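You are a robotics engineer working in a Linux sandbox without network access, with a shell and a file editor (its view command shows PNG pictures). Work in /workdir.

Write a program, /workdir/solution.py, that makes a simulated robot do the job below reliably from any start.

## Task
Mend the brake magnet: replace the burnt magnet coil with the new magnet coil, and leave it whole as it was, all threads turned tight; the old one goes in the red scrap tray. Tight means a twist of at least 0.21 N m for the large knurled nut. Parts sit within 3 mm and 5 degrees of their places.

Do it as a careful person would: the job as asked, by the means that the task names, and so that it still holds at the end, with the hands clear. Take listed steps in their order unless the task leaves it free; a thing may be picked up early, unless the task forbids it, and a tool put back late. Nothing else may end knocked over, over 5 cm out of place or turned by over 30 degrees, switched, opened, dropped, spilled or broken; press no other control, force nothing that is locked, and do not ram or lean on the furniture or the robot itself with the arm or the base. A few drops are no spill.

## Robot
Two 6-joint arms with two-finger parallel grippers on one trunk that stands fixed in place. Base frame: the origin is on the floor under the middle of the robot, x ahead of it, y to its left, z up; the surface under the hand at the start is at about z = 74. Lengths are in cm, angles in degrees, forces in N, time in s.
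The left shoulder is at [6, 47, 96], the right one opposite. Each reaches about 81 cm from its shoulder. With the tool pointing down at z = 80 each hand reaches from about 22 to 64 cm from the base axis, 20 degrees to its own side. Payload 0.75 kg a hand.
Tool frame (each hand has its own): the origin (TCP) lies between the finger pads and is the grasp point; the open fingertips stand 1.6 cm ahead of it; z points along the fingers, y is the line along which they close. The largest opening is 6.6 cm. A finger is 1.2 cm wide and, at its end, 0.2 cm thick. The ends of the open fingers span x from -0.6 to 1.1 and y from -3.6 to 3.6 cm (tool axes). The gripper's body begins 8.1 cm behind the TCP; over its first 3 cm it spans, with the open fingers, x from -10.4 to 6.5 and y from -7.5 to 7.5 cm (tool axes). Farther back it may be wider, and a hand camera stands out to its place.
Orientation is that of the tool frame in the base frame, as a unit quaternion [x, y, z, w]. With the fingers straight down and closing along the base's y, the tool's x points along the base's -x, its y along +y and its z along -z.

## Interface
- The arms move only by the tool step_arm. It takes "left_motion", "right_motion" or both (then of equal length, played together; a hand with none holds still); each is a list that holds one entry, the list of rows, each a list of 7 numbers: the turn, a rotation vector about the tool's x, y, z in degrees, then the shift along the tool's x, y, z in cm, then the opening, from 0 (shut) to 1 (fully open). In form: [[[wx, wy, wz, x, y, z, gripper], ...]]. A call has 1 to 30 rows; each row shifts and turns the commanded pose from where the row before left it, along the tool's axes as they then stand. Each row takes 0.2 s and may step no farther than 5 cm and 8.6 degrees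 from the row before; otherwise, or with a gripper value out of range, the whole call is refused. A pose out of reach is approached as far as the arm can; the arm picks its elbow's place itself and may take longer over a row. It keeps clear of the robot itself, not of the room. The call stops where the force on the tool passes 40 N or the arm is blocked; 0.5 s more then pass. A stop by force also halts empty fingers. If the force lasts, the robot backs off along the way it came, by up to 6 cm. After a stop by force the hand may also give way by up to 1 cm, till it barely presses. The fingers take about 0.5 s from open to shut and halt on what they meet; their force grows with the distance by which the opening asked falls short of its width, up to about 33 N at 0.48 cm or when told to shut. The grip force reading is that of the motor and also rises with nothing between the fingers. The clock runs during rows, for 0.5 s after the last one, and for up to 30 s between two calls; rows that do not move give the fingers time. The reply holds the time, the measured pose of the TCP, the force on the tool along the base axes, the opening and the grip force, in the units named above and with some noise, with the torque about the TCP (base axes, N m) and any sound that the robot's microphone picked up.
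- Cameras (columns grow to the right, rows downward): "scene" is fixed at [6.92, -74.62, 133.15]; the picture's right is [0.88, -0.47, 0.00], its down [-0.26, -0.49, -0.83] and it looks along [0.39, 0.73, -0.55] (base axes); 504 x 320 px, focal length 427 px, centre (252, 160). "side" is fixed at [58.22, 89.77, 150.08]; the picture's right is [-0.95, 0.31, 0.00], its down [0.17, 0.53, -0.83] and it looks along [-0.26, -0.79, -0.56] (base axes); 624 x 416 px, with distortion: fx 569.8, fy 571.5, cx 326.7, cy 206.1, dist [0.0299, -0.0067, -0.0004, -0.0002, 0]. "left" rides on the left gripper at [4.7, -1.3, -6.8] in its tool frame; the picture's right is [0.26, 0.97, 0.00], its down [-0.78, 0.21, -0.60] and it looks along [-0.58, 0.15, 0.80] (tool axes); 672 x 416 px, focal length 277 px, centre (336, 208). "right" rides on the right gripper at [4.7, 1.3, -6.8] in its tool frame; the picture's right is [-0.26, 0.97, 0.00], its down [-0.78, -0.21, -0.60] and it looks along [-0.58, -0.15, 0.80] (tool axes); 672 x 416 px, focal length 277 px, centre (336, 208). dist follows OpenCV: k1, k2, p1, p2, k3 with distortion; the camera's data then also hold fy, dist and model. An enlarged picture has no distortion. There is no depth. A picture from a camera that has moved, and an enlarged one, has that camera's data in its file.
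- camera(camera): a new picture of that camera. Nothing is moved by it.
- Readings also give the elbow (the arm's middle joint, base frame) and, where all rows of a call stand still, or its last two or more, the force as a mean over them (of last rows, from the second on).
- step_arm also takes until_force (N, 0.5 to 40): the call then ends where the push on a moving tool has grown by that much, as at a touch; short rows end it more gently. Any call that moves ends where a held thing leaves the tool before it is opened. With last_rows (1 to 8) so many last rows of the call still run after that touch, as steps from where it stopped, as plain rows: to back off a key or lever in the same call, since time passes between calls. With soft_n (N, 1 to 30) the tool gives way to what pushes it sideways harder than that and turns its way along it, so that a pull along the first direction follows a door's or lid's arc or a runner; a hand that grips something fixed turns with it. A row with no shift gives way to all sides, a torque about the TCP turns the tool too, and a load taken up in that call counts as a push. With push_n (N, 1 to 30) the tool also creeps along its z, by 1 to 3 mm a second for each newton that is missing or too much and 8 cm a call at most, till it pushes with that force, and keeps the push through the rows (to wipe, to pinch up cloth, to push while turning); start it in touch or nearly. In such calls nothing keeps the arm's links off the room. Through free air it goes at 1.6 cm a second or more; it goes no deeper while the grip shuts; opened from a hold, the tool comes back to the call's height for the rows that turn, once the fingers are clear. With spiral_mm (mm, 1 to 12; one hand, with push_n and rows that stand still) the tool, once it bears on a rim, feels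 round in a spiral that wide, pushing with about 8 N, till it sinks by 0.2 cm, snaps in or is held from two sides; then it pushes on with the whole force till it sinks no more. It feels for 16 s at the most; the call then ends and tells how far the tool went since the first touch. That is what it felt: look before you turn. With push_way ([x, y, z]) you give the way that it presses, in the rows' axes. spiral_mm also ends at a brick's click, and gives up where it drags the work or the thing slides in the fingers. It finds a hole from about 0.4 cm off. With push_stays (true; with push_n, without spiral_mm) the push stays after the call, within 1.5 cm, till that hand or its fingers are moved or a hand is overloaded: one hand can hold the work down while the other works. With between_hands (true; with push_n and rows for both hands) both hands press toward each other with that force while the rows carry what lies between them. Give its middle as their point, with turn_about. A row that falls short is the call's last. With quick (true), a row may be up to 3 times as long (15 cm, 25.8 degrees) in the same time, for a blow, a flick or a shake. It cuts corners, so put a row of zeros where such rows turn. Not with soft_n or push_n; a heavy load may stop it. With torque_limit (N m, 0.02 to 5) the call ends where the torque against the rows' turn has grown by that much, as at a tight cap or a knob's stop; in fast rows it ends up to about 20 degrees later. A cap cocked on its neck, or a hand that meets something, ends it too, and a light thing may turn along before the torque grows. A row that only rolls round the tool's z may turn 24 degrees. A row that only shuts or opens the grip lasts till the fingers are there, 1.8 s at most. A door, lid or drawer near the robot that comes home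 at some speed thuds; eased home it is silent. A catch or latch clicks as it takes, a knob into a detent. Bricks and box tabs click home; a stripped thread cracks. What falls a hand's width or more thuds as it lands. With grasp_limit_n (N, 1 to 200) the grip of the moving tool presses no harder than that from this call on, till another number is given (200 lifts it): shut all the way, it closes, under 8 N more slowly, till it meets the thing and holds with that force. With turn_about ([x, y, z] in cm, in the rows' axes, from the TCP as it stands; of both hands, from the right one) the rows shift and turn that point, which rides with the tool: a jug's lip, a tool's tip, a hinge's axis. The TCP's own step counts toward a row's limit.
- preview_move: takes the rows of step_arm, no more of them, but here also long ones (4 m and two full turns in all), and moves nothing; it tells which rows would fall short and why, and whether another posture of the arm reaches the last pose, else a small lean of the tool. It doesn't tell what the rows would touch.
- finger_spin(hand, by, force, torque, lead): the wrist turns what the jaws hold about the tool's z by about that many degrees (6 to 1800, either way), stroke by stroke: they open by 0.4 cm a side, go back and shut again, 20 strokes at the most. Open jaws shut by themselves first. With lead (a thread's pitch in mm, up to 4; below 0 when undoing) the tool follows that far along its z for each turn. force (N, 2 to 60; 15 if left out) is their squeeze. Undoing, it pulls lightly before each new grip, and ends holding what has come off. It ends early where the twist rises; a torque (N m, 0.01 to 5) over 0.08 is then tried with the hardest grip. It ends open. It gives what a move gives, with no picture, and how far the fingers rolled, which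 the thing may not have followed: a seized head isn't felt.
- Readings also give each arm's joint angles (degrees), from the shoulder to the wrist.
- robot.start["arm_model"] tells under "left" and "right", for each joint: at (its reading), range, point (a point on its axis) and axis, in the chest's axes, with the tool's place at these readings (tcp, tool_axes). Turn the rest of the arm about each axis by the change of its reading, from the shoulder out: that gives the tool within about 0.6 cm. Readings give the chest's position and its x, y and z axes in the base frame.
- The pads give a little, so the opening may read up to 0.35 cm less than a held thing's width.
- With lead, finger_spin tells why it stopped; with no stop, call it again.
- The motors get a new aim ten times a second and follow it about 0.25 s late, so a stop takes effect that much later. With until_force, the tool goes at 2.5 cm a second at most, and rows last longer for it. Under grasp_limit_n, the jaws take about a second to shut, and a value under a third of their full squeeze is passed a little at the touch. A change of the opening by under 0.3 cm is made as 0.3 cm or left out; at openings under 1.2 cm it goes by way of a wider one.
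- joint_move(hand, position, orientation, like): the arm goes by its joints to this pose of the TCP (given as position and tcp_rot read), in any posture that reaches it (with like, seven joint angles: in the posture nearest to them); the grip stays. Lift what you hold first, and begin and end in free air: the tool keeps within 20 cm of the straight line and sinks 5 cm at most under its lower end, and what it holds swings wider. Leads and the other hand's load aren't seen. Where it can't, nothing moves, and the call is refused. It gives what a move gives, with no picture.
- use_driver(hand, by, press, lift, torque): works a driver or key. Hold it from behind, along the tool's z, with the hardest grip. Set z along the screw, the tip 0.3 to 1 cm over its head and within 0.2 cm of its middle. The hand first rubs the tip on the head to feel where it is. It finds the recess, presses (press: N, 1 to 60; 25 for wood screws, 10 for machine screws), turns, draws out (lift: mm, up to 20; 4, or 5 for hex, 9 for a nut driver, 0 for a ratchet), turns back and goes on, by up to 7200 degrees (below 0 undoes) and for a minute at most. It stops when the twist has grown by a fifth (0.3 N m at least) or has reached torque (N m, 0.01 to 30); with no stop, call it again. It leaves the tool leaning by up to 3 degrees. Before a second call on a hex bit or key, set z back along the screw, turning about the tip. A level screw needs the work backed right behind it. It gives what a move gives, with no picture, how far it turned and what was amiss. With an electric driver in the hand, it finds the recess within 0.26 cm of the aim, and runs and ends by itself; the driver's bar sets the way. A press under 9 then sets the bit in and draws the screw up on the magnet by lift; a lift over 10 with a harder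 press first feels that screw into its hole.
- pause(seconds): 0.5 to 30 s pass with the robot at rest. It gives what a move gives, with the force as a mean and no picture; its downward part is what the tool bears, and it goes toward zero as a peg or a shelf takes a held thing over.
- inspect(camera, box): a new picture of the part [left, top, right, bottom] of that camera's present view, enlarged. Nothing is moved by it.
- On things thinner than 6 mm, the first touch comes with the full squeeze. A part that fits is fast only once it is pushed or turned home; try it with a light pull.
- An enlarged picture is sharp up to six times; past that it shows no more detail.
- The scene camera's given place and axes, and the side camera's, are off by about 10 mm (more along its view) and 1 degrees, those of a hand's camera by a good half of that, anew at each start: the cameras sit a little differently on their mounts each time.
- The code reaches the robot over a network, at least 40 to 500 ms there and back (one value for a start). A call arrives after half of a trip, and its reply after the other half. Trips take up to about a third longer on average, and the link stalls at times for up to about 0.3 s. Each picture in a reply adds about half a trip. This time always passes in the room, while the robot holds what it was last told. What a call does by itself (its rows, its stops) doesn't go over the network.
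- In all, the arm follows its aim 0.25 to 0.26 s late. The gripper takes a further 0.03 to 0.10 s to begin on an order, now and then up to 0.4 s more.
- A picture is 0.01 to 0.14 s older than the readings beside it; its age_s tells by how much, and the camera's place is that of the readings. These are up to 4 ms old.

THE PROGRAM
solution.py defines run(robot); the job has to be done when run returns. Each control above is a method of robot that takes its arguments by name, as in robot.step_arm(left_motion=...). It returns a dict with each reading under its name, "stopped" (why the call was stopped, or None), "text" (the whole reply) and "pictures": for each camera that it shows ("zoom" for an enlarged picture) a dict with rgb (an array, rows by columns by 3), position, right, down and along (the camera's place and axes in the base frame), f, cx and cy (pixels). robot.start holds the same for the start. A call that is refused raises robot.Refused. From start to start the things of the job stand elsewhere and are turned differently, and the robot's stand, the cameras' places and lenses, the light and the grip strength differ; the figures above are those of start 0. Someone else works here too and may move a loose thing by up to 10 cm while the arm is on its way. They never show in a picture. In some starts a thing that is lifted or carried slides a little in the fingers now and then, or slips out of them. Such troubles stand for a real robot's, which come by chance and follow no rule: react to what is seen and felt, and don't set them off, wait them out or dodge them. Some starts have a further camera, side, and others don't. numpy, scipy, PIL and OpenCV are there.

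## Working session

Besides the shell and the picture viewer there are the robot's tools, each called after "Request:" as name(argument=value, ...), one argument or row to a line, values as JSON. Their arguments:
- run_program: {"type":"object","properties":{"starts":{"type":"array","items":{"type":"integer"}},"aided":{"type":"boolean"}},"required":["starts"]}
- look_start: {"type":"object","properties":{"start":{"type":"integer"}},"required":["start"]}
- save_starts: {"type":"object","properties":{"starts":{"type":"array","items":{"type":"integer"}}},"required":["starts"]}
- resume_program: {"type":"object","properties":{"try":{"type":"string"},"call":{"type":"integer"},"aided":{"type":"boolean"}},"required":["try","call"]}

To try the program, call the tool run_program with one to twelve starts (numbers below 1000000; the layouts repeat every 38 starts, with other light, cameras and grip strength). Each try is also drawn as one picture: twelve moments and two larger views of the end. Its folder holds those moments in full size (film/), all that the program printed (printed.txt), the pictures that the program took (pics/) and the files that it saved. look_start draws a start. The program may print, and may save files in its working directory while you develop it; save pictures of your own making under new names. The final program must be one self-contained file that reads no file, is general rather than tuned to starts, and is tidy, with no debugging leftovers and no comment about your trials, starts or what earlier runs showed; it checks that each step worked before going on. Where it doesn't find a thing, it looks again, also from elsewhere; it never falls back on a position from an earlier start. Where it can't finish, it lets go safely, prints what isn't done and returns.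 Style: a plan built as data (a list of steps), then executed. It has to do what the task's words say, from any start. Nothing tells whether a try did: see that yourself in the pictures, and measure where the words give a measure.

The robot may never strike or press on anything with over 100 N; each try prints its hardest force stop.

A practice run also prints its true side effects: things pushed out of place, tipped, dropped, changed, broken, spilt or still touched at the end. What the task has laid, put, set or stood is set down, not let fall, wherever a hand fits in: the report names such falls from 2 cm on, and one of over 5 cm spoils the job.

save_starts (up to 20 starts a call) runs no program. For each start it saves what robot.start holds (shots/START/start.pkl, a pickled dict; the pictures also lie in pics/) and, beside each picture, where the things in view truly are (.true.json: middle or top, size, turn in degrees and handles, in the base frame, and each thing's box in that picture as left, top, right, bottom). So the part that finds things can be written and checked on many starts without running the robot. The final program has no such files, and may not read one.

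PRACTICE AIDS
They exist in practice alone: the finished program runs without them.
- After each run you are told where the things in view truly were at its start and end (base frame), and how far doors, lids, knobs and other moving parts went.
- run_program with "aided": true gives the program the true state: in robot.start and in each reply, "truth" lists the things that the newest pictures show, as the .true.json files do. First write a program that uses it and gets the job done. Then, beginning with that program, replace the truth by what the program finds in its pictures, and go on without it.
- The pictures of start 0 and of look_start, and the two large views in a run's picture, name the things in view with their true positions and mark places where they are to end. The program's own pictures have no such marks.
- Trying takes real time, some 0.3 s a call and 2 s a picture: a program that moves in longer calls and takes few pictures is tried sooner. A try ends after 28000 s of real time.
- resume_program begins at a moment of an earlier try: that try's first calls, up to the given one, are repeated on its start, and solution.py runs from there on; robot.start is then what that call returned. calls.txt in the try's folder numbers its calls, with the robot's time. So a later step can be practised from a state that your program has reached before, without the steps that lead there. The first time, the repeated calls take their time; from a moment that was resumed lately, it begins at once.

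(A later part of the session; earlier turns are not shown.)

```bash
cd /workdir; cat src/a_base.py src/b_parts.py src/c_vision.py
```

```text
"""Mend the brake magnet: nut off, yoke plate off, coils swapped, plate and nut back on.

The arm's readings are a few degrees off, so every grasp and every fit is steered by the hand
camera: edge models of the parts are fitted to its pictures, which also calibrates the arm.
Lengths are in cm and angles in radians unless a name or a call says degrees.
"""
from contextlib import suppress
from dataclasses import dataclass, replace
from itertools import accumulate, combinations, compress, product

import cv2
import numpy as np
from numpy.linalg import inv, norm
from scipy import ndimage
from scipy.optimize import lsq_linear
from scipy.spatial.transform import Rotation

DEG = np.pi / 180
BENCH_Z = 74.0
FULL_OPENING = 6.6
TIP = 1.6  # the fingertips stand this far ahead of the TCP


class Trouble(Exception):
    """A step could not be done, or its check failed; it is worth another try."""


class Missing(Exception):
    """A thing could not be found from anywhere."""


# ---------------------------------------------------------------- geometry

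def pose(position=(0, 0, 0), turn=(0, 0, 0)):
    """A 4 x 4 pose from a position and a rotation vector or matrix."""
    m = np.eye(4)
    turn = np.array(turn, float)
    m[:3, :3] = turn if turn.ndim == 2 else cv2.Rodrigues(turn)[0]
    m[:3, 3] = position
    return m


def upright(x, y, z, yaw=0.0):
    return pose((x, y, z), (0, 0, yaw))


def spun(m, angle):
    return m @ pose(turn=(0, 0, angle))


def lifted(m, height):
    return pose((0, 0, height)) @ m


def axes_pose(position, columns):
    u, _, v = np.linalg.svd(np.array(columns, float).T)
    return pose(position, u @ v)


def moved(m, points):
    return np.asarray(points, float) @ m[:3, :3].T + m[:3, 3]


def turn_of(m):
    return Rotation.from_matrix(m[:3, :3]).as_rotvec()


def yaw_of(m):
    return np.arctan2(m[1, 0], m[0, 0])


def tilt_of(m):
    return np.arccos(np.clip(m[2, 2], -1, 1))


def wrap(angle):
    return (angle + np.pi) % (2 * np.pi) - np.pi


def heading(angle):
    return np.array([np.cos(angle), np.sin(angle)])


def tool_pose(position, yaw, lean=0.0):
    """Fingers down, closing across the heading yaw, and leaning out along it."""
    return upright(*position, yaw) @ pose(turn=(0, np.pi - lean, 0))


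def half_leaning(tool):
    """The tool turned about halfway toward pointing straight down."""
    return pose(tool[:3, 3], pose(turn=np.cross(tool[:3, 2], (0, 0, -0.55)))[:3, :3] @ tool[:3, :3])


# ---------------------------------------------------------------- shapes of the parts

class Box:
    def __init__(self, x, y, z):
        self.low, self.high = np.array([x, y, z], float).T
        pairs = combinations(product(x, y, z), 2)
        self.edges = [line(a, b) for a, b in pairs if np.count_nonzero(np.subtract(a, b)) == 1]

    def outline(self, eye):
        return self.edges

    def span(self, start, way):
        """Where rays enter and leave the body."""
        a, b = (self.low + 0.02 - start) / way, (self.high - 0.02 - start) / way
        return np.minimum(a, b).max(1), np.maximum(a, b).min(1)


class Cylinder:
    def __init__(self, radius, z):
        self.radius, self.z = radius, z
        self.rims = [circle(radius, height) for height in z]

    def outline(self, eye):
        yield from self.rims
        distance = norm(eye[:2])
        if distance > self.radius:
            for side in (-1, 1):
                foot = self.radius * heading(np.arctan2(eye[1], eye[0]) + side * np.arccos(self.radius / distance))
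                yield line([*foot, self.z[0]], [*foot, self.z[1]])

    def span(self, start, way):
        off = start[:, :2]
        a, b = (way[:, :2] ** 2).sum(1), (off * way[:, :2]).sum(1)
        root = np.sqrt(b * b - a * ((off ** 2).sum(1) - (self.radius - 0.02) ** 2))
        ends = (np.add(self.z, (0.02, -0.02))[:, None] - start[:, 2]) / way[:, 2]
        return np.maximum((-b - root) / a, ends.min(0)), np.minimum((root - b) / a, ends.max(0))


class Marks:
    """Edges that hide nothing, such as the rim of a bore."""

    def __init__(self, *curves):
        self.curves = curves

    def outline(self, eye):
        return self.curves

    def span(self, start, way):
        return np.ones(len(start)), np.zeros(len(start))


def line(a, b, spacing=0.2):
    """Points along an edge, each with the edge's direction."""
    a, way = np.array(a, float), np.subtract(b, a)
    count = max(1, round(norm(way) / spacing))
    points = a + np.outer(np.arange(count) + 0.5, way / count)
    return np.c_[points, np.tile(way / norm(way), (count, 1))]


def circle(radius, z, x=0.0):
    count = int(20 + 16 * radius)
    c, s = heading(np.arange(count) * 2 * np.pi / count)
    return np.c_[x + radius * c, radius * s, z + 0 * c, -s, c, 0 * c]


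def rim(radius, z, x=0.0):
    return Marks(circle(radius, z, x))


def finger_edges(opening):
    """The outlines of both fingertips in the tool frame."""
    edges = (((-0.17, 0.01, 1.45), (-1.19, 0.30, -1.4)), ((0.90, 0.29, 1.38), (1.34, 1.25, -0.8)),
             ((0.0, 0.0, TIP), (0.73, 0.0, TIP)))
    return [Marks(*(line(*(np.add(ends, (0, opening / 2, 0)) * (1, side, 1)), spacing=0.1)
                    for ends in edges for side in (-1, 1)))]


def both_sides(points, opening=0.0):
    return np.array([np.add(points, (0, opening / 2, 0)) * (1, side, 1) for side in (-1, 1)])


# Points round one side of the hand, in the tool frame; those of a finger count y from its pad.
FINGER_IN_VIEW = [(-0.2, -0.08, 1.7), (0.95, -0.08, 1.7), (0.95, 0.3, 1.7), (1.6, 1.6, -1.4),
                  (2.4, 3.2, -3.0), (2.4, 0.4, -3.0), (-2.3, 0.5, -4.4), (0.0, 9.0, -3.0)]
FINGER = [(-0.15, 0.2, TIP), (0.9, 0.2, TIP), (-0.7, 0.9, 0.1), (1.2, 0.9, 0.1), (-1.2, 1.6, -1.4), (1.5, 1.6, -1.4),
          (-2.3, 3.2, -3.5), (2.4, 3.2, -3.0), (-2.3, 0.5, -3.5), (2.4, 0.5, -3.0)]
PALM = [(5.5, 1.5, -6.3), (6.5, 1.5, -8.1), (3, 7.5, -8.1), (-3.5, 7.5, -8.1), (0, 2, -7), (-7, 2.5, -10),
        (-10.4, 2.5, -8.3), (-12, 2.5, -11), (4, 4, -14), (-4, 4, -14), (4, 4, -21), (-4, 4, -21)]


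# ---------------------------------------------------------------- the things of the job

@dataclass(frozen=True)
class Pinch:
    """A way to grip a part: a point of it, the point of the tool that is brought there, and the width."""
    point: tuple
    pad: tuple
    width: float
    by_ends: bool = False

    @property
    def opening(self):
        return min(self.width + 1.7, FULL_OPENING)

    def hold(self, yaw, lean):
        """The part's pose in the tool frame."""
        across = pose(self.point, (np.pi / 2 * self.by_ends, 0, 0))
        return pose(self.pad) @ inv(across @ tool_pose((0, 0, 0), yaw, lean))


@dataclass(frozen=True, eq=False)
class Part:
    """Its origin lies at its underside, on the stud's axis; x points to the dowel pin."""
    name: str
    shapes: list
    middle: tuple
    size: float  # the radius of the patch that it makes from above
    rings: tuple  # (radius, height, colour) of circles on its surface
    round: bool = False
    two_sided: bool = False  # the same either way up
    rests: tuple = (0,)  # tilts in degrees at which it can lie on a level top
    seat: float = 0.0  # its height on the frame
    weight: float = 0.0  # N
    pinches: tuple = ()  # the first is the one for work at the frame
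    play: tuple = (0,)  # degrees by which the hand may be turned from the frame's x when it sits there
    most_lean: float = 24 * DEG  # of the hand that draws it along the stud

    def points(self, at):
        """Points along its edges."""
        return moved(at, np.vstack([edge for shape in self.shapes for edge in shape.outline(np.zeros(3))])[:, :3])

    def resting(self, tilt):
        """Its pose on a level top, with its middle over the top's origin; the tilt is in degrees."""
        tilted = pose(turn=(0, tilt * DEG, 0))
        return pose((-moved(tilted, self.middle)[0], 0, -self.points(tilted)[:, 2].min())) @ tilted


# Colours are the mean and the spread of log(R/G), log(B/G) and log(G), counted from those of the bench.
BARE = ((0, 0, 0), (0.11, 0.08, 0.6))
IRON = ((0.09, -0.13, -0.1), (0.08, 0.06, 0.5))
STEEL = ((0.25, -0.26, 0.05), (0.12, 0.12, 0.45))
BRASS = ((0.46, -1.1, 0.1), (0.2, 0.35, 0.7))
RED = ((1.03, -0.27, -0.3), (0.3, 0.25, 0.7))
WHITE = ((0.23, -0.28, 0.7), (0.18, 0.18, 0.35))
COPPER = ((0.85, -0.75, -0.4), (0.3, 0.3, 0.7))
SCORCHED = ((0.36, -0.34, -0.6), (0.16, 0.16, 0.5))
CHARRED = ((0.31, -0.23, -1.1), (0.1, 0.1, 0.5))

ANY_TURN = tuple(range(0, 360, 15))
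STUD_TOP, PITCH, TRAY_FLOOR = 9.5, 0.15, 0.4

FRAME = Part("magnet frame",
             [Box((-5.5, 5.5), (-6.47, 6.47), (0, 2.2)), Box((3.45, 4.85), (-2.25, 2.25), (2.2, 7.35)),
              Cylinder(0.9, (2.2, 7.05)), Cylinder(0.5, (7.38, 9.42))],
             middle=(0, 0, 2.2), size=5.6, rings=((3.2, 2.2, IRON),))
TRAY = Part("scrap tray", [Box((-6.2, 6.2), (-7.2, 7.2), (0, 0.06)), Box((-6.5, 6.5), (-7.5, 7.5), (2.94, 3))],
            middle=(0, 0, 1.5), size=6.8, rings=((4.2, 3, RED),))
NUT = Part("knurled nut",
           [Cylinder(1.07, (0.03, 0.88)), Cylinder(1.57, (0.88, 2.01)), rim(0.53, 0.045), rim(0.53, 2.01)],
           middle=(0, 0, 1.3), size=1.6, rings=((1.25, 2.01, BRASS), (1.57, 1.44, BRASS), (1.3, 0.88, BRASS)),
           round=True, rests=(0, 59, 90, 180), seat=8.41, weight=0.8, play=ANY_TURN, most_lean=5 * DEG,
           pinches=(Pinch((0, 0, 2.1), (0, 0, 0), 3.05), Pinch((0, 0, 1.44), (0.3, 0, 0.8), 3.05),
                    Pinch((0, 0, 1.44), (0.5, 0, 1.25), 3.05), Pinch((0, 0, 1.0), (0.3, 0, 1.0), 1.95, by_ends=True)))
PLATE = Part("yoke plate", [Box((-2.2, 5.31), (-2, 2), (0, 1.03)), rim(0.57, 1.03), rim(0.38, 1.03, x=4.11)],
             middle=(1.55, 0, 0.515), size=2.8, rings=((1.5, 1.03, STEEL),), seat=7.38, weight=2.4,
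             pinches=(Pinch((0.8, 0, 0.28), (0.6, 0, TIP), 3.95), Pinch((2.6, 0, 0.45), (0.4, 0, TIP), 3.95)))
NEW_COIL = Part("new coil", [Cylinder(2.59, (0, 0.3)), Cylinder(2.42, (0.3, 4.72)), Cylinder(2.59, (4.72, 5.02)),
                             rim(1.01, 0), rim(1.01, 5.02)],
                middle=(0, 0, 2.51), size=2.9,
                rings=((2, 5.02, WHITE), (2, 0, WHITE), (2.42, 1.2, COPPER), (2.42, 3.8, COPPER)),
                round=True, two_sided=True, rests=(0, 90), seat=2.2, weight=5.0, play=(-25, 0, 25, 155, 180, 205),
                most_lean=35 * DEG,
                pinches=(Pinch((0, 0, 4.3), (0, 0, 0), 5.0), Pinch((0, 0, 2.51), (0.3, 0, 2.0), 4.95, by_ends=True)))
BURNT_COIL = replace(NEW_COIL, name="burnt coil",
                     rings=((2, 5.02, SCORCHED), (2, 0, SCORCHED), (2.42, 1.2, CHARRED), (2.42, 3.8, CHARRED)))


# ---------------------------------------------------------------- fitting shapes to a picture

class Picture:
    """A pinhole picture. Poses of things are given in its camera's frame."""

    def __init__(self, data):
        self.rgb, self.f = np.asarray(data["rgb"]), data["f"]
        self.centre = np.array([data["cx"], data["cy"]]) - 0.5
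        self.size = np.array(self.rgb.shape[1::-1])
        self.camera = axes_pose(data["position"], [data[k] for k in ("right", "down", "along")])
        self.covered = np.zeros(self.rgb.shape[:2], np.uint8)
        self.log = cv2.GaussianBlur(np.log(self.rgb.astype(np.float32) + 25), (0, 0), 0.9)
        self.edge_maps = {}

    def project(self, points):
        return points[..., :2] / np.maximum(points[..., 2:], 0.3) * self.f + self.centre

    def shows(self, pixels, margin=4):
        inside = ((pixels > margin) & (pixels < self.size - 1 - margin)).all(-1)
        column, row = np.clip(pixels, 0, self.size - 1).astype(int).T
        return inside & (self.covered[row, column] == 0)

    def cover(self, points):
        hull = cv2.convexHull(self.project(points).round().astype(np.int32))
        cv2.fillConvexPoly(self.covered, hull, 1)

    def colours(self, pixels):
        """log(R/G), log(B/G) and log(G) at some pixels."""
        column, row = np.clip(pixels + 0.5, 0, self.size - 1).astype(int).T
        return np.log(np.exp(self.log[row, column]) - 20) @ np.array([[1, 0, 0], [-1, -1, 1], [0, 1, 0]])

    def edge_map(self, blur):
        """For eight directions, how surely (0 to 250) an edge that faces that way passes each pixel."""
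        if not self.edge_maps:
            gx, gy = (weighted(cv2.Sobel(self.log, -1, i, 1 - i, scale=1 / 8)) for i in (1, 0))
            xx, xy, yy = (cv2.blur((a * b).sum(2), (3, 3)) for a, b in ((gx, gx), (gx, gy), (gy, gy)))
            maps = []
            for c, s in heading(np.arange(8) * np.pi / 8).T.tolist():
                across = np.sqrt(np.maximum(c * c * xx + 2 * c * s * xy + s * s * yy, 0))
                along = np.sqrt(np.maximum(xx + yy - across ** 2, 0))
                excess = np.maximum(across - 2 * along, 0)
                maps.append((250 * excess / (excess + 0.012) + 0.5).astype(np.uint8))
            self.edge_maps[0] = np.array(maps)
        if blur not in self.edge_maps:
            self.edge_maps[blur] = np.array([cv2.GaussianBlur(m, (0, 0), blur) for m in self.edge_maps[0]])
        return self.edge_maps[blur]

    def nearest_edges(self, pixels, normals, reach):
        """Offset along each normal to the nearest clear edge, and how clear that edge is."""
        steps = np.arange(-reach - 1, reach + 2)
        profile = 0
        for shift in range(-2, 3):
            start = pixels + shift * normals[:, ::-1] * (-1, 1)
            grid = (start[:, None] + steps[:, None] * normals[:, None]).astype(np.float32)
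            profile = profile + cv2.remap(self.log, grid, None, cv2.INTER_LINEAR,
                                          borderMode=cv2.BORDER_REPLICATE) / 5
        slope = norm(weighted((profile[:, 2:] - profile[:, :-2]) / 2), axis=2)
        before, at, after = slope[:, :-2], slope[:, 1:-1], slope[:, 2:]
        steps = steps[2:-2]
        merit = ((at >= before) & (at > after)) * np.minimum(at, 0.05) * np.exp(-1.4 * (steps / reach) ** 2)
        best = np.arange(len(pixels)), merit.argmax(1)
        fine = (before - after)[best] / np.minimum(2 * (before - 2 * at + after)[best], -1e-9)
        clarity = (merit[best] > 0) * np.clip((at[best] - 0.007) / 0.02, 0, 1)
        return steps[best[1]] + np.clip(fine, -0.5, 0.5), clarity


def weighted(gradient):
    """Colour steps count for more than steps in brightness, which shadows make too."""
    return gradient - 0.42 * gradient.mean(-1, keepdims=True)


def visible_edges(picture, place, bodies, others=()):
    """Edge points in view: (points, pixels, normals).

    bodies are (shapes, pose) in the frame that place takes to the camera's; others are
    (shapes, pose) in the camera's frame and only hide things.
    """
    edges = []
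    for shapes, at in bodies:
        eye = inv(place @ at)[:3, 3]
        own = np.vstack([curve for shape in shapes for curve in shape.outline(eye)])
        edges.append(np.c_[moved(at, own[:, :3]), own[:, 3:] @ at[:3, :3].T])
    points, ways = np.hsplit(np.vstack(edges), 2)
    seen = moved(place, points)
    pixels = picture.project(seen)
    along = picture.project(moved(place, points + 0.01 * ways)) - pixels
    length = norm(along, axis=1)
    keep = (seen[:, 2] > 1) & picture.shows(pixels) & (length * seen[:, 2] > 0.003 * picture.f)
    with np.errstate(all="ignore"):
        for shapes, at in [(shapes, place @ at) for shapes, at in bodies] + list(others):
            start = moved(inv(at), seen)
            for shape in shapes:
                enter, leave = shape.span(start, inv(at)[:3, 3] - start)
                keep &= ~((enter < leave) & (leave > 0) & (enter < 1))
    return points[keep], pixels[keep], along[keep, ::-1] * (-1, 1) / length[keep, None]


class Fit:
    """Fits the pose place(x) of some bodies to a picture, x being normal with a given spread."""

    def __init__(self, picture, place, covariance, bodies, others=()):
        self.picture, self.place, self.bodies, self.others = picture, place, bodies, others
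        self.root = np.linalg.cholesky(covariance)
        self.count = len(covariance)
        self.x, self.covariance = np.zeros(self.count), covariance
        self.match, self.points = 0.0, 0  # the share of the edges that were found, and how many were sought

    def linearise(self, z):
        points, pixels, normals = visible_edges(self.picture, self.place(self.root @ z), self.bodies, self.others)
        nudged = [self.picture.project(moved(self.place(self.root @ (z + step)), points))
                  for step in 1e-3 * np.eye(self.count)]
        return pixels, normals, np.stack([(p - pixels) / 1e-3 for p in nudged], -1)

    def guesses(self):
        """Rough fits, the best first, from an annealed random search: (score, z)."""
        pixels, normals, motion = self.linearise(np.zeros(self.count))
        self.points = len(pixels)
        if len(pixels) < 20:
            return []
        pixels, normals, motion = (a[::len(pixels) // 150 + 1] for a in (pixels, normals, motion))
        facing = np.round(np.arctan2(normals[:, 1], normals[:, 0]) * 8 / np.pi).astype(int) % 8
        flat = motion.reshape(-1, self.count)
        random = np.random.default_rng(0)
        z = random.normal(size=(3000, self.count))
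        for blur in (5, 5, 2.5, 2.5, 1, 1):
            at = np.clip(pixels + (z @ flat.T).reshape(len(z), -1, 2) + 0.5, 0, self.picture.size - 1).astype(int)
            score = self.picture.edge_map(blur)[facing, at[..., 1], at[..., 0]].mean(1) - 0.5 * (z * z).sum(1)
            order = np.argsort(-score)[:30]
            best = list(zip(score[order], z[order]))
            spread = np.linalg.cholesky(inv(flat.T @ flat / len(pixels) / blur ** 2 + 4 * np.eye(self.count)))
            steps = 0.6 * random.normal(size=(900, self.count)) @ spread.T
            z = np.vstack([z[order], np.repeat(z[order], 30, 0) + steps])
        return best

    def refine(self, z):
        for reach in (6, 4, 3, 3):
            pixels, normals, motion = self.linearise(z)
            if len(pixels) < 20:
                return
            slope = np.einsum("nc,nck->nk", normals, motion)
            offset, clarity = self.picture.nearest_edges(pixels, normals, reach)
            step = np.zeros(self.count)
            for width in np.geomspace(reach / 2, 0.8, 5):
                weight = clarity / (1 + ((slope @ step - offset) / width) ** 2) ** 2 / 2
                information = slope.T @ (weight[:, None] * slope) + np.eye(self.count)
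                step = np.linalg.solve(information, slope.T @ (weight * offset) - z)
            z = z + step
        match = np.mean(clarity * (abs(slope @ step - offset) < 0.9)) - 0.003 * max(0, z @ z - 20)
        if match > self.match:
            self.x, self.match, self.points = self.root @ z, match, len(pixels)
            self.covariance = self.root @ inv(information) @ self.root.T

    def solve(self):
        for _, z in self.guesses()[:30:15] + [(0, np.zeros(self.count))]:
            self.refine(z)
        return self
```

```bash
cd /workdir; cat src/d_arm.py src/e_view.py
```

```text
# ---------------------------------------------------------------- one arm with its camera

JOINTS = [0, 1, 3, 4, 5, 6]  # the third reading is not a joint of this arm
OFFSET_SPREAD = np.array([0.8, 0.7, 1.0, 2.5, 2.5, 2.5]) * DEG  # of true joint angles about the readings
LEAST_ELBOW = 35 * DEG  # a straighter arm follows badly, and reads its friction as a great force
WRIST = (0, 0, -20)  # in the tool frame
STRAIGHT = Rotation.from_euler("y", np.pi / 2)  # the tool in the forearm's frame, with the wrist at rest
EASY_REACH = 57.5  # from the shoulder to the wrist
EASY_BURDEN, MOST_BURDEN = 1150, 1180  # N cm that the shoulder lifts with ease, and at all
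MOST_TWIST = 155 * DEG
BARRED = 100  # the effort that stands for a pose that can't be taken
STILL = (0,) * 6
TRAVEL_Z = BENCH_Z + 17  # with the TCP this high, whatever it holds passes over the magnet


class Lead:
    """A Kalman filter that learns how far the command must lead the soft joints.

    Its state is the drift of the command (turn, shift), each joint's sag and each joint's friction.
    """
    DRIFT = np.r_[[0.5 * DEG] * 3, [0.3] * 3]
    GIVE = 0.0022 * DEG  # of a joint, for each N cm of load

    def __init__(self):
        self.state = np.r_[[0] * 6, 0, -0.7, -0.1, 0, 0, 0, 0.15, 0.85, 0.33, 0.12, 0.18, 0.1] * DEG
        spread = np.r_[0.1, 0.4, 0.3, 0.2, 0.2, 0.2, 0.1, 0.2, 0.1, 0.1, 0.1, 0.1] * DEG
        self.covariance = np.diag(np.r_[self.DRIFT, spread] ** 2)

    def predict(self, chain, way, weight):
        """The lead at a posture that the joints reach going the given ways."""
        tool, axes, pivots = chain
        self.spread = inv(np.c_[axes, np.cross(axes, (40, 0, 90) - pivots)].T)
        self.terms, self.way = np.c_[self.spread, np.eye(6), np.diag(way)], way
        return self.terms @ self.state + self.GIVE * weight * np.cross(axes, tool[:3, 3] - pivots)[:, 2]

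    def correct(self, miss):
        """Learns from how far the joints fell short with the lead last predicted."""
        self.covariance += np.diag(np.r_[0.1 * self.DRIFT, [0.04 * DEG] * 6, [0] * 6] ** 2)
        noise = self.spread @ np.diag(0.3 * self.DRIFT) ** 2 @ self.spread.T
        noise += np.diag(np.where(self.way == 0, 10 * DEG, 0.14 * DEG) ** 2)
        gain = self.covariance @ self.terms.T @ inv(self.terms @ self.covariance @ self.terms.T + noise)
        self.state += gain @ np.clip(miss, -2.5 * DEG, 2.5 * DEG)
        self.covariance -= gain @ self.terms @ self.covariance

    def restart(self):
        self.state[:6] = 0
        self.covariance[:6, :6] += np.diag(self.DRIFT ** 2)


class Arm:
    def __init__(self, robot, name, both):
        self.robot, self.name, self.both = robot, name, both
        start, model = robot.start, robot.start["arm_model"][name]
        chest = axes_pose(start["chest position"], start["chest axes"])
        self.zero = np.array(model["at"])[JOINTS] * DEG
        self.pivots = moved(chest, np.array(model["point"])[JOINTS])
        axes = np.array(model["axis"])[JOINTS] @ chest[:3, :3].T
        self.axes = axes / norm(axes, axis=1, keepdims=True)
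        self.screws = np.array([np.r_[np.c_[np.cross(np.eye(3), axis), np.cross(pivot, axis)], np.zeros((1, 4))]
                                for axis, pivot in zip(self.axes, self.pivots)])
        self.zero_tool = chest @ axes_pose(model["tcp"], model["tool_axes"])
        self.shoulder = self.pivots[1]
        self.upper, self.fore = norm(np.diff(self.pivots[[1, 2, 4]], axis=0), axis=1)
        self.side = np.sign(self.shoulder[1])
        self.offsets, self.offsets_covariance = np.zeros(6), np.diag(OFFSET_SPREAD ** 2)
        self.lead = Lead()
        self.grip = 1.0
        self.held = self.pinch = self.hold = None  # a part, how it is gripped, and its pose in the tool frame
        self.missed = []  # tool poses at which it has failed to take the part in hand
        self.bench_colour = None
        self.read(start)
        self.command = self.forward(self.joints)
        self.first_picture = Picture(start["pictures"][name])
        self.mount = self.find_mount(self.first_picture)  # the camera in the tool frame

    # ------------------------------------------------------------ kinematics

    def links(self, joints):
        """How far each link has moved from where the arm's model has it."""
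        angles = (joints - self.zero)[:, None, None]
        turns = np.eye(4) + np.sin(angles) * self.screws + (1 - np.cos(angles)) * (self.screws @ self.screws)
        return list(accumulate(turns, np.matmul))

    def forward(self, joints):
        return self.links(joints)[-1] @ self.zero_tool

    def chain(self, joints):
        """The tool's pose, and the joints' axes and pivots."""
        links = np.array(self.links(joints))
        axes, pivots = (np.einsum("nij,nj->ni", links[:, :3, :3], own) for own in (self.axes, self.pivots))
        return links[-1] @ self.zero_tool, axes, pivots + links[:, :3, 3]

    def shortfall(self, goal, joints, lever, point=(0, 0, 0)):
        """The way left to a goal and its Jacobian, a turn counting as a shift at the end of a lever."""
        m, axes, pivots = self.chain(joints)
        return (np.r_[lever * turn_of(goal @ inv(m)), moved(goal, point) - moved(m, point)],
                np.c_[lever * axes, np.cross(axes, moved(m, point) - pivots)].T)

    def inverse(self, goal, joints):
        """The readings at which the tool is truly at the goal; where a joint gives out, it leans to get there."""
        least = np.full(6, -np.inf)
        least[1:3] = (joints[1], LEAST_ELBOW - 10 * DEG) if self.stalled else (-np.inf, LEAST_ELBOW)
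        for _ in range(60):
            error, jacobian = self.shortfall(goal, joints + self.offsets, 4, self.point)
            step = lsq_linear(np.r_[jacobian, 0.2 * np.eye(6)], np.r_[error, STILL], (least - joints, np.inf), "bvls").x
            joints = joints + step * min(1, 0.3 / (abs(step).max() + 1e-12))
            if abs(step).max() < 1e-5:
                break
        return joints

    def posture(self, tools):
        """The wrist's distance from the shoulder at some tool poses, and the angles that lead to the hand.

        These are the forearm's bearing and slope, and the wrist's roll, bend and twist.
        """
        reach = tools[..., :3, 3] + tools[..., :3, :3] @ WRIST - self.shoulder
        (x, y, z), stretch = reach.T, norm(reach, axis=-1)
        slope = np.arccos(np.minimum((self.fore ** 2 + stretch ** 2 - self.upper ** 2) / (2 * self.fore * stretch), 1))
        forearm = np.stack([np.arctan2(y, x), slope - np.arcsin(z / stretch)], -1)
        wrist = Rotation.from_euler("ZY", forearm).inv() * Rotation.from_matrix(tools[..., :3, :3]) * STRAIGHT.inv()
        return stretch, np.concatenate([forearm, wrist.as_euler("XYX")], -1)

    def burden(self, tools, weight):
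        """The moment that the shoulder bears at some tool poses, from the arm and a weight in the hand."""
        hand, wrist = (norm(tools[..., :2, :] @ (*point, 1) - self.shoulder[:2], axis=-1)
                       for point in ((0, 0, 0), WRIST))
        elbow = wrist - self.fore * np.cos(self.posture(tools)[1][..., 1])
        return 8.7 * (elbow + wrist) + (3.1 + weight) * hand

    def strain(self, tools, rise, weight):
        """How ill some tool poses suit the arm, which has to lift a weight from them too."""
        stretch, angles = self.posture(tools)
        roll, bend, twist = abs(angles.T[2:])
        stretch = np.maximum(stretch, self.posture(lifted(tools, rise))[0])
        lean = np.arccos(np.clip(-tools[:, 2, 2], -1, 1))
        barred = (roll > 75 * DEG) | (bend < 25 * DEG) | (bend > 120 * DEG) | (twist > MOST_TWIST)
        return (1.5 * np.maximum(stretch - EASY_REACH, 0) ** 2 + (lean / (12 * DEG)) ** 1.5 + twist / (60 * DEG)
                + (np.maximum(self.burden(tools, weight) - EASY_BURDEN, 0) / 12) ** 2 + BARRED * barred)

    def bearing(self, place):
        x, y = place[:2] - self.shoulder[:2]
        return np.arctan2(y, x)

    @property
    def twist(self):
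        """How far the hand is rolled from facing away from the shoulder."""
        return self.posture(self.tool)[1][-1]

    def read(self, reply):
        """Takes the joint readings, which are rounded, and betters them by the tool's pose."""
        measured = pose(reply[self.name + "_position"], Rotation.from_quat(reply[self.name + "_tcp_rot"]).as_matrix())
        joints = np.array(reply[self.name + "_joint angles"])[JOINTS] * DEG
        error, jacobian = self.shortfall(measured, joints, 10)
        self.joints = joints + np.linalg.solve(jacobian.T @ jacobian + 10 * np.eye(6), jacobian.T @ error)
        self.opening = reply[self.name + "_gripper_width"]
        self.pull = -reply[self.name + "_force"][2]
        self.torque = -measured[:3, 2] @ reply[self.name + "_ft_torque"]  # against tightening

    @property
    def tool(self):
        """Where the tool truly is, as far as the pictures have told."""
        return self.forward(self.joints + self.offsets)

    @property
    def point(self):
        """The point of the tool that is steered: the underside of what it holds, else between the pads."""
        return self.hold[:3, 3] if self.held else (0, 0, 1)

    @property
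    def loaded(self):
        """Whether what it took is still between the fingers."""
        return bool(self.held) and self.opening > self.pinch.width / 2

    @property
    def stalled(self):
        """Whether it holds a load so far out that the shoulder can't rise."""
        return bool(self.held) and self.burden(self.tool, self.held.weight) > MOST_BURDEN

    def grips(self, pinch):
        return self.grip == 0 and abs(self.opening - pinch.width) < 0.6

    # ------------------------------------------------------------ motion

    def play(self, rows, **options):
        """Runs rows at the present grip; tells whether a torque limit ended them. Any other stop is a trouble."""
        rows = [[*map(float, row), self.grip] for row in rows]
        for first in range(0, len(rows), 30):
            reply = self.robot.step_arm(**{self.name + "_motion": [rows[first:first + 30]]}, **options)
            self.read(reply)
            if reply["stopped"]:
                for arm in self.both:
                    arm.restart(reply)
                if "torque grew" in reply["stopped"]:
                    return True
                raise Trouble(reply["stopped"].split(";")[0])
        if "out of reach" in reply["text"]:
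            self.restart(reply)
        return False

    def restart(self, reply):
        """A stop makes the measured pose the commanded one."""
        self.read(reply)
        self.command = self.forward(self.joints)
        self.lead.restart()

    def go(self, *goals, pace=2.5, learn=True, press=0.0):
        """Moves straight through true poses, bearing down by press; learn tells that nothing is touched."""
        rows, wanted, weight = [], self.joints, (self.held.weight if self.held else 0) - press
        for goal in goals:
            before, wanted = wanted, self.inverse(goal, wanted)
            way = np.sign(wanted - before) * (abs(wanted - before) > 0.03 * DEG)
            ordered = wanted + self.lead.predict(self.chain(wanted), way, weight)
            step, self.command = inv(self.command) @ self.forward(ordered), self.forward(ordered)
            turn, shift = turn_of(step), step[:3, 3]
            straightening = min(before[2], 60 * DEG) - wanted[2]
            count = int(max(norm(shift) / pace, norm(turn) / (8 * DEG), straightening / (4 * DEG))) + 1
            rows += [np.r_[turn / DEG, moved(pose(turn=-turn * k / count), shift)] / count for k in range(count)]
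        self.play(rows + [STILL])
        if learn:
            self.lead.correct(wanted - self.joints)

    def settle(self, goal, within, slack=0.1, tries=6):
        """Corrects until the tool is near its goal, with some more slack in height; returns the miss."""
        best = self.forward(self.inverse(goal, self.joints) + self.offsets)
        for _ in range(tries):
            miss = moved(self.tool, self.point) - moved(best, self.point)
            askew = norm(turn_of(best @ inv(self.tool))) > 0.5 * DEG + within / 10
            if norm(miss[:2]) < within and abs(miss[2]) < within + slack and not askew:
                break
            self.go(goal)
        return moved(self.tool, self.point) - moved(goal, self.point)

    def draw_in(self):
        """Frees a stalled shoulder: the elbow raises the load and the wrist swings it inward."""
        self.go(lifted(self.tool, max(0, TRAVEL_Z - 1 - self.tool[2, 3])), pace=1.5, learn=False)
        inward = (EASY_BURDEN - self.burden(self.tool, self.held.weight)) / 7 * heading(self.bearing(self.tool[:, 3]))
        self.go(pose((*inward, 1)) @ self.tool, pace=1.5, learn=False)

    def beside(self, tool):
        """The tool moved to the nearer side, and back as far as it leans, to see past what it holds."""
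        back = pose((*-6 * tool[:2, 2], 2))
        return min((back @ tool @ pose((0, aside, 0)) for aside in (-6, 6)),
                   key=lambda m: norm(m[:3, 3] - self.shoulder))

    def travel(self, goal):
        """Up, across and down, turning the hand the way round that its wrist allows."""
        if self.stalled:
            self.draw_in()
        start = self.tool
        up, over = (lifted(m, max(0, TRAVEL_Z - m[2, 3])) for m in (start, goal))
        angles = self.posture(np.array([up, over]))[1].mean(0)
        turn = Rotation.from_euler("ZY", angles[:2]) * Rotation.from_euler("XYX", angles[2:]) * STRAIGHT
        middle = pose((up[:3, 3] + over[:3, 3]) / 2, turn.as_matrix())
        way = [middle, over, goal] if goal[2, 3] < TRAVEL_Z else [middle, goal]
        self.grip = 0.0 if self.held else 1.0
        self.go(*([up] + way if start[2, 3] < TRAVEL_Z else way), pace=3.5)

    def set_opening(self, width):
        self.grip = min(1.0, width / FULL_OPENING)
        self.play([STILL] * 2)

    def roll(self, angle, opening, rise=0.0, pace=23 * DEG, **options):
        """Sets the opening, backs off by rise and turns the tool about its own axis; a positive angle tightens."""
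        rows = [STILL] * 2 * (self.grip != opening / FULL_OPENING) + [(0, 0, 0, 0, 0, -rise)] * (rise > 0)
        self.grip, self.command = opening / FULL_OPENING, self.command @ pose((0, 0, -rise), (0, 0, angle))
        count = int(abs(angle) / pace) + 1
        return self.play(rows + [(0, 0, angle / count / DEG, 0, 0, 0)] * count, **options)

    # ------------------------------------------------------------ sight

    def find_mount(self, picture):
        """Finds how the camera sits on the hand from the outlines of the fingers."""
        fingers = [(finger_edges(self.opening), np.eye(4))]
        spread = np.diag(np.r_[[0.45] * 3, [0.5 * DEG] * 3] ** 2)
        given = inv(self.tool) @ picture.camera
        fits = [Fit(picture, lambda x, ahead=ahead: inv(given @ pose(x[:3] + (0, 0, ahead), x[3:])),
                    spread, fingers).solve() for ahead in np.linspace(-2.4, 2.4, 9)]
        best = max(fits, key=lambda fit: fit.match)
        return inv(best.place(best.x))

    def doubt_offsets(self):
        self.offsets_covariance = self.offsets_covariance + np.diag(OFFSET_SPREAD ** 2) / 2

    def look(self, around=None):
        """A picture from the hand; enlarged on the given points of the base frame, if any."""
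        if around is None:
            data = self.robot.camera(camera=self.name)["pictures"][self.name]
        else:
            size = self.first_picture.size
            pixels = self.first_picture.project(moved(inv(self.tool @ self.mount), around))
            low, high = np.clip([pixels.min(0) - 15, pixels.max(0) + 15], 0, size)
            half = np.clip(((high - low) / size).max(), 0.4, 1) * size / 2
            middle = np.clip((low + high) / 2, half, size - half)
            box = np.r_[middle - half, middle + half].round().astype(int).tolist()
            data = self.robot.inspect(camera=self.name, box=box)["pictures"]["zoom"]
        picture = Picture(data)
        for finger in both_sides(FINGER_IN_VIEW, self.opening):
            picture.cover(moved(inv(self.mount), finger))
        return View(self, picture)



# ---------------------------------------------------------------- finding things on the bench

CELL = 0.5
GRID = np.stack(np.mgrid[8:80:CELL, -60:60:CELL], -1)
LEVELS = np.arange(0, 30, CELL, np.float32)
DECK = 10.0 * (GRID[..., 0] < 19.75)  # heights of the robot's own platform over the bench
SURE, LIKELY = 0.55, 0.4  # shares of a part's edges that must be found: anywhere, or where it is expected
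ENOUGH_POINTS = 60  # along its edges, to tell whether a part is where it is expected


def mean_around(values, inner, outer):
    """For each cell of a map, the mean over a ring round it."""
    distance = np.hypot(*np.mgrid[-12:12.1:CELL, -12:12.1:CELL])
    ring = (distance >= inner) & (distance < outer)
    return cv2.filter2D(values.astype(float), -1, ring / max(ring.sum(), 1))


class View:
    """A hand camera's picture, with the arm's posture at the time."""

    def __init__(self, arm, picture):
        self.arm, self.picture, self.joints = arm, picture, arm.joints
        self.hiding = [(arm.held.shapes, inv(arm.mount) @ arm.hold)] if arm.held else []
        if arm.bench_colour is None:
            pixels, shown = self.level(0)
            colours = picture.colours(pixels[shown & (abs(GRID - (40, 0)) < (14, 45)).all(-1).ravel()])
            blueness = colours[:, 1] - colours[:, 0]
            arm.bench_colour = np.median(colours[blueness > np.percentile(blueness, 90) - 0.15], 0)

    def camera(self, change=0):
        return self.arm.forward(self.joints + self.arm.offsets + change) @ self.arm.mount

    def along(self, point, z, change=0):
        """Where the line of sight to a point is at the height z, were the arm's offsets changed."""
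        camera = self.camera(change)
        way = camera[:3, :3] @ moved(inv(self.camera()), point)
        return camera[:3, 3] + way * (z - camera[2, 3]) / way[2]

    def level(self, height):
        """The pixels of the grid's cells at a height over the bench, and which of them are in view."""
        cells = GRID.reshape(-1, 2)
        points = moved(inv(self.camera()), np.c_[cells, np.full(len(cells), BENCH_Z + height)])
        pixels = self.picture.project(points)
        return pixels, self.picture.shows(pixels) & (points[:, 2] > 1)

    def likeness(self, pixels, colour):
        off = (self.picture.colours(pixels) - self.arm.bench_colour - colour[0]) / colour[1]
        return np.exp(-(off ** 2).sum(1) / 2)

    def from_above(self, colour, height=0.0):
        """A map of where a colour shows, were it at that height."""
        pixels, shown = self.level(height)
        return (shown * self.likeness(pixels, colour)).reshape(GRID.shape[:2])

    def leads(self, part, lift, weight=1.0):
        """Points where the part's top, or a patch of its side's colour, seems to show: (score, point)."""
        (_, top, top_colour), (*_, side_colour) = part.rings[0], part.rings[-1]
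        found = []
        for colour, height, bore in ((top_colour, top, 0.3 * part.round), (side_colour, part.middle[2], 0)):
            likeness = self.from_above(colour, lift + height)
            hole, face, around = (mean_around(likeness, *np.multiply(ring, part.size))
                                  for ring in ((0, bore), (1.4 * bore, 0.85), (1.15, 1.55)))
            score = face * (1 - 0.9 * hole) * (1 - 0.7 * around) * weight
            peaks = (score == ndimage.maximum_filter(score, int(3 * part.size / CELL))) & (score > 0.08)
            found += [(s, self.along((*place, BENCH_Z + lift + height), BENCH_Z + lift + part.middle[2]))
                      for s, place in zip(score[peaks], GRID[peaks])]
        return [(score, point) for score, point in found
                if not any(better > score and norm(point - other) < part.size for better, other in found)]

    def fit_placed(self, stack, near, spread, loose=False, others=(), tied=False):
        """Fits parts that stand on each other near a pose, and the arm's offsets with them.

        stack lists (part, height). spread is that of the place and of the yaw, and with loose that of the
        height and the tilt too. A tied pose was read from about here, so it follows the offsets.
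        """
        def where(x):
            centre = self.along(middle, middle[2] + x[8], x[:6] * tied) + (x[6], x[7], 0)
            return pose(centre, x[9:]) @ pose(-middle) @ near

        top, lift = stack[-1]
        middle = moved(near, np.add(top.middle, (0, 0, lift)))
        (shift, turn), (rise, tilt) = spread, spread if loose else (0.04, 0.05 * DEG)
        covariance = np.diag(np.r_[[0.06 * DEG] * 3, [0.15 * DEG] * 3, shift, shift, rise, tilt, tilt, turn] ** 2)
        covariance[:6, :6] += self.arm.offsets_covariance
        others = self.hiding + [(part.shapes, inv(self.camera()) @ at) for part, at in others]
        fit = Fit(self.picture, lambda x: inv(self.camera(x[:6])) @ where(x), covariance,
                  [(part.shapes, pose((0, 0, height))) for part, height in stack], others).solve()
        fit.pose, fit.loose = where(fit.x * np.r_[[1] * 8, [loose] * 3, 1]), loose
        return fit

    def fit_near(self, part, near, pivot, spread):
        """Fits a part near a pose in the camera's frame; spread is along and about the axes of the pivot."""
        fit = Fit(self.picture, lambda x: pivot @ pose(x[:3], x[3:]) @ inv(pivot) @ near,
                  np.diag(np.square(spread)), [(part.shapes, np.eye(4))]).solve()
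        fit.pose = fit.place(fit.x)
        return self.judged(fit, part)

    def judged(self, fit, part, strict=False):
        """Gives a fit its merit: the share of edges found, if enough are in view and the colours agree."""
        place = fit.place(fit.x)
        hiding = [(shapes, place @ at) for shapes, at in fit.bodies] + list(fit.others)
        coloured = []
        for colour in {ring[2] for ring in part.rings}:
            rings = [rim(radius, z) for radius, z, own in part.rings if own == colour]
            pixels = visible_edges(self.picture, place, [(rings, np.eye(4))], hiding)[1]
            if len(pixels) > 12:
                coloured.append(np.percentile(self.likeness(pixels, colour), 70) > 0.12)
        enough, agree = (45 * part.size, all) if strict else (ENOUGH_POINTS, any)
        fit.merit = fit.match * min(1, fit.points / enough) * agree(coloured or [True])
        return fit

    def search(self, stack, point, anyhow, others, possible):
        """The best possible fit of a stack of parts in line with a point: standing on the bench, or lying anyhow."""
        (base, _), (top, lift) = stack[0], stack[-1]
        fits = []
        for height, tilt in product((0, 1.5, 7.5), base.rests) if anyhow else [(0, 0)]:
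            for yaw in range(0, 1 if base.round and tilt % 180 == 0 else 360, 30):
                near = upright(0, 0, BENCH_Z + height, yaw * DEG) @ base.resting(tilt)
                middle = moved(near, np.add(top.middle, (0, 0, lift)))
                near = pose(self.along(point, middle[2]) - middle) @ near
                if possible(near):
                    fit = self.fit_placed(stack, near, (0.6 + 0.2 * top.size, 10 * DEG), height > 0, others, tied=True)
                    fits.append(self.judged(fit, base, strict=True))
        return max((fit for fit in fits if possible(fit.pose)), default=None,
                   key=lambda fit: (fit.merit - 0.06 * fit.loose - 0.5) * fit.points)

    def adopt(self, fit):
        """Takes over the arm's offsets from a fit of placed parts; returns their pose."""
        self.arm.offsets, self.arm.offsets_covariance = self.arm.offsets + fit.x[:6], fit.covariance[:6, :6]
        return fit.pose


def relief(things):
    """A map of the heights over the bench of some things, given as (part, pose)."""
    above = np.c_[GRID.reshape(-1, 2), np.full(GRID.size // 2, BENCH_Z + 30)]
    heights = np.zeros(len(above))
    for part, at in things:
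        start = moved(inv(at), above)
        way = np.tile(np.array([1e-4, 2e-4, -1]) @ at[:3, :3], (len(start), 1))
        for shape in part.shapes:
            with np.errstate(all="ignore"):
                enter, leave = shape.span(start, way)
            top = np.where(enter < leave, 30 - enter, 0)
            if part is TRAY:
                top[(abs(start[:, :2]) < shape.high[:2] - 0.8).all(1)] = TRAY_FLOOR
            heights = np.maximum(heights, top)
    return heights.reshape(GRID.shape[:2])


def bare_top(views):
    """A map of where the bench's top shows."""
    bare = np.max([view.from_above(BARE) for view in views], 0) > 0.3
    patches, _ = ndimage.label(ndimage.binary_opening(ndimage.binary_closing(bare), iterations=2))
    sizes = np.bincount(patches.ravel())
    return (patches > 0) & (sizes[patches] > sizes[1:].max(initial=0) / 5)


class Bench:
    """What room there is on the bench, from views that show its bare top."""

    def __init__(self, views, known):
        bare = bare_top(views)
        top = np.zeros(bare.shape, np.uint8)
        cv2.fillConvexPoly(top, cv2.convexHull(cv2.findNonZero(bare.astype(np.uint8))), 1)
        self.inset = ndimage.distance_transform_edt(np.pad(top, 1), CELL)[1:-1, 1:-1]
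        self.open = bare | (ndimage.distance_transform_edt(relief(known) == 0, CELL) < 2.5)
        # Whatever else hides the top is taken to rise steeply from its outline.
        depth = ndimage.distance_transform_edt(~self.open, CELL)
        self.clutter = (2 + 2.7 * depth) * (~self.open & (self.inset > 2))
        self.chart(known)

    def chart(self, known):
        """Maps the heights, and the distance from anything in the space over the bench."""
        self.heights = np.max([DECK, self.clutter, relief(known)], 0)
        flat = np.array([CELL * cv2.distanceTransform(np.uint8(level >= self.heights), cv2.DIST_L2, 0).clip(max=99)
                         for level in LEVELS]) ** 2
        self.gaps = np.sqrt(np.dstack([(flat + (LEVELS[:, None, None] - level) ** 2).min(0) for level in LEVELS]))

    def cramp(self, tools, opening):
        """How much the open hand lacks of a fair gap to things, at some tool poses."""
        lack = 0
        for points, least, fair in ((both_sides(FINGER, opening), 0.1, 1.5), (both_sides(PALM), 1.2, 4)):
            points = points.reshape(-1, 3) @ tools[:, :3, :3].transpose(0, 2, 1) + tools[:, None, :3, 3]
            cells = ((points - (*GRID[0, 0], BENCH_Z)) / CELL).T
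            gap = ndimage.map_coordinates(self.gaps, cells, order=1, mode="nearest").min(0)
            over = (CELL * cells[2] - ndimage.map_coordinates(self.heights, cells[:2], order=0, mode="nearest")).min(0)
            lack = lack + 3 * np.maximum(fair - gap, 0) + (over < least) * (20 + 20 * np.minimum(least - over, 3))
        return lack

    def free_spot(self, arms, near):
        """A roomy place on the bench within reach of some arms; the middle is kept for handing over."""
        gap = (self.gaps - 0.4 * LEVELS)[..., LEVELS <= 10].min(-1)
        score = np.minimum(gap, 9) + np.minimum(gap, 4) + 0.4 * np.minimum(self.inset, 9)
        score -= 0.05 * norm(GRID - near, axis=-1) + (len(arms) == 1) * np.interp(abs(GRID[..., 1]), (8, 18), (4, 0))
        for arm in arms:
            distance = norm(GRID - arm.shoulder[:2], axis=-1)
            score -= np.interp(distance, (0, 30, 56, 60, 63, 163), (30, 0, 0, 1, 4.5, 400))
            score -= sum(5 * (norm(GRID - tool[:2, 3], axis=-1) < 5) for tool in arm.missed)
        usable = (gap > 3.5) & (self.inset > 5.5)
        if not usable.any():
            raise Trouble("there is no free place on the bench")
        return upright(*GRID[usable][score[usable].argmax()], BENCH_Z)
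```

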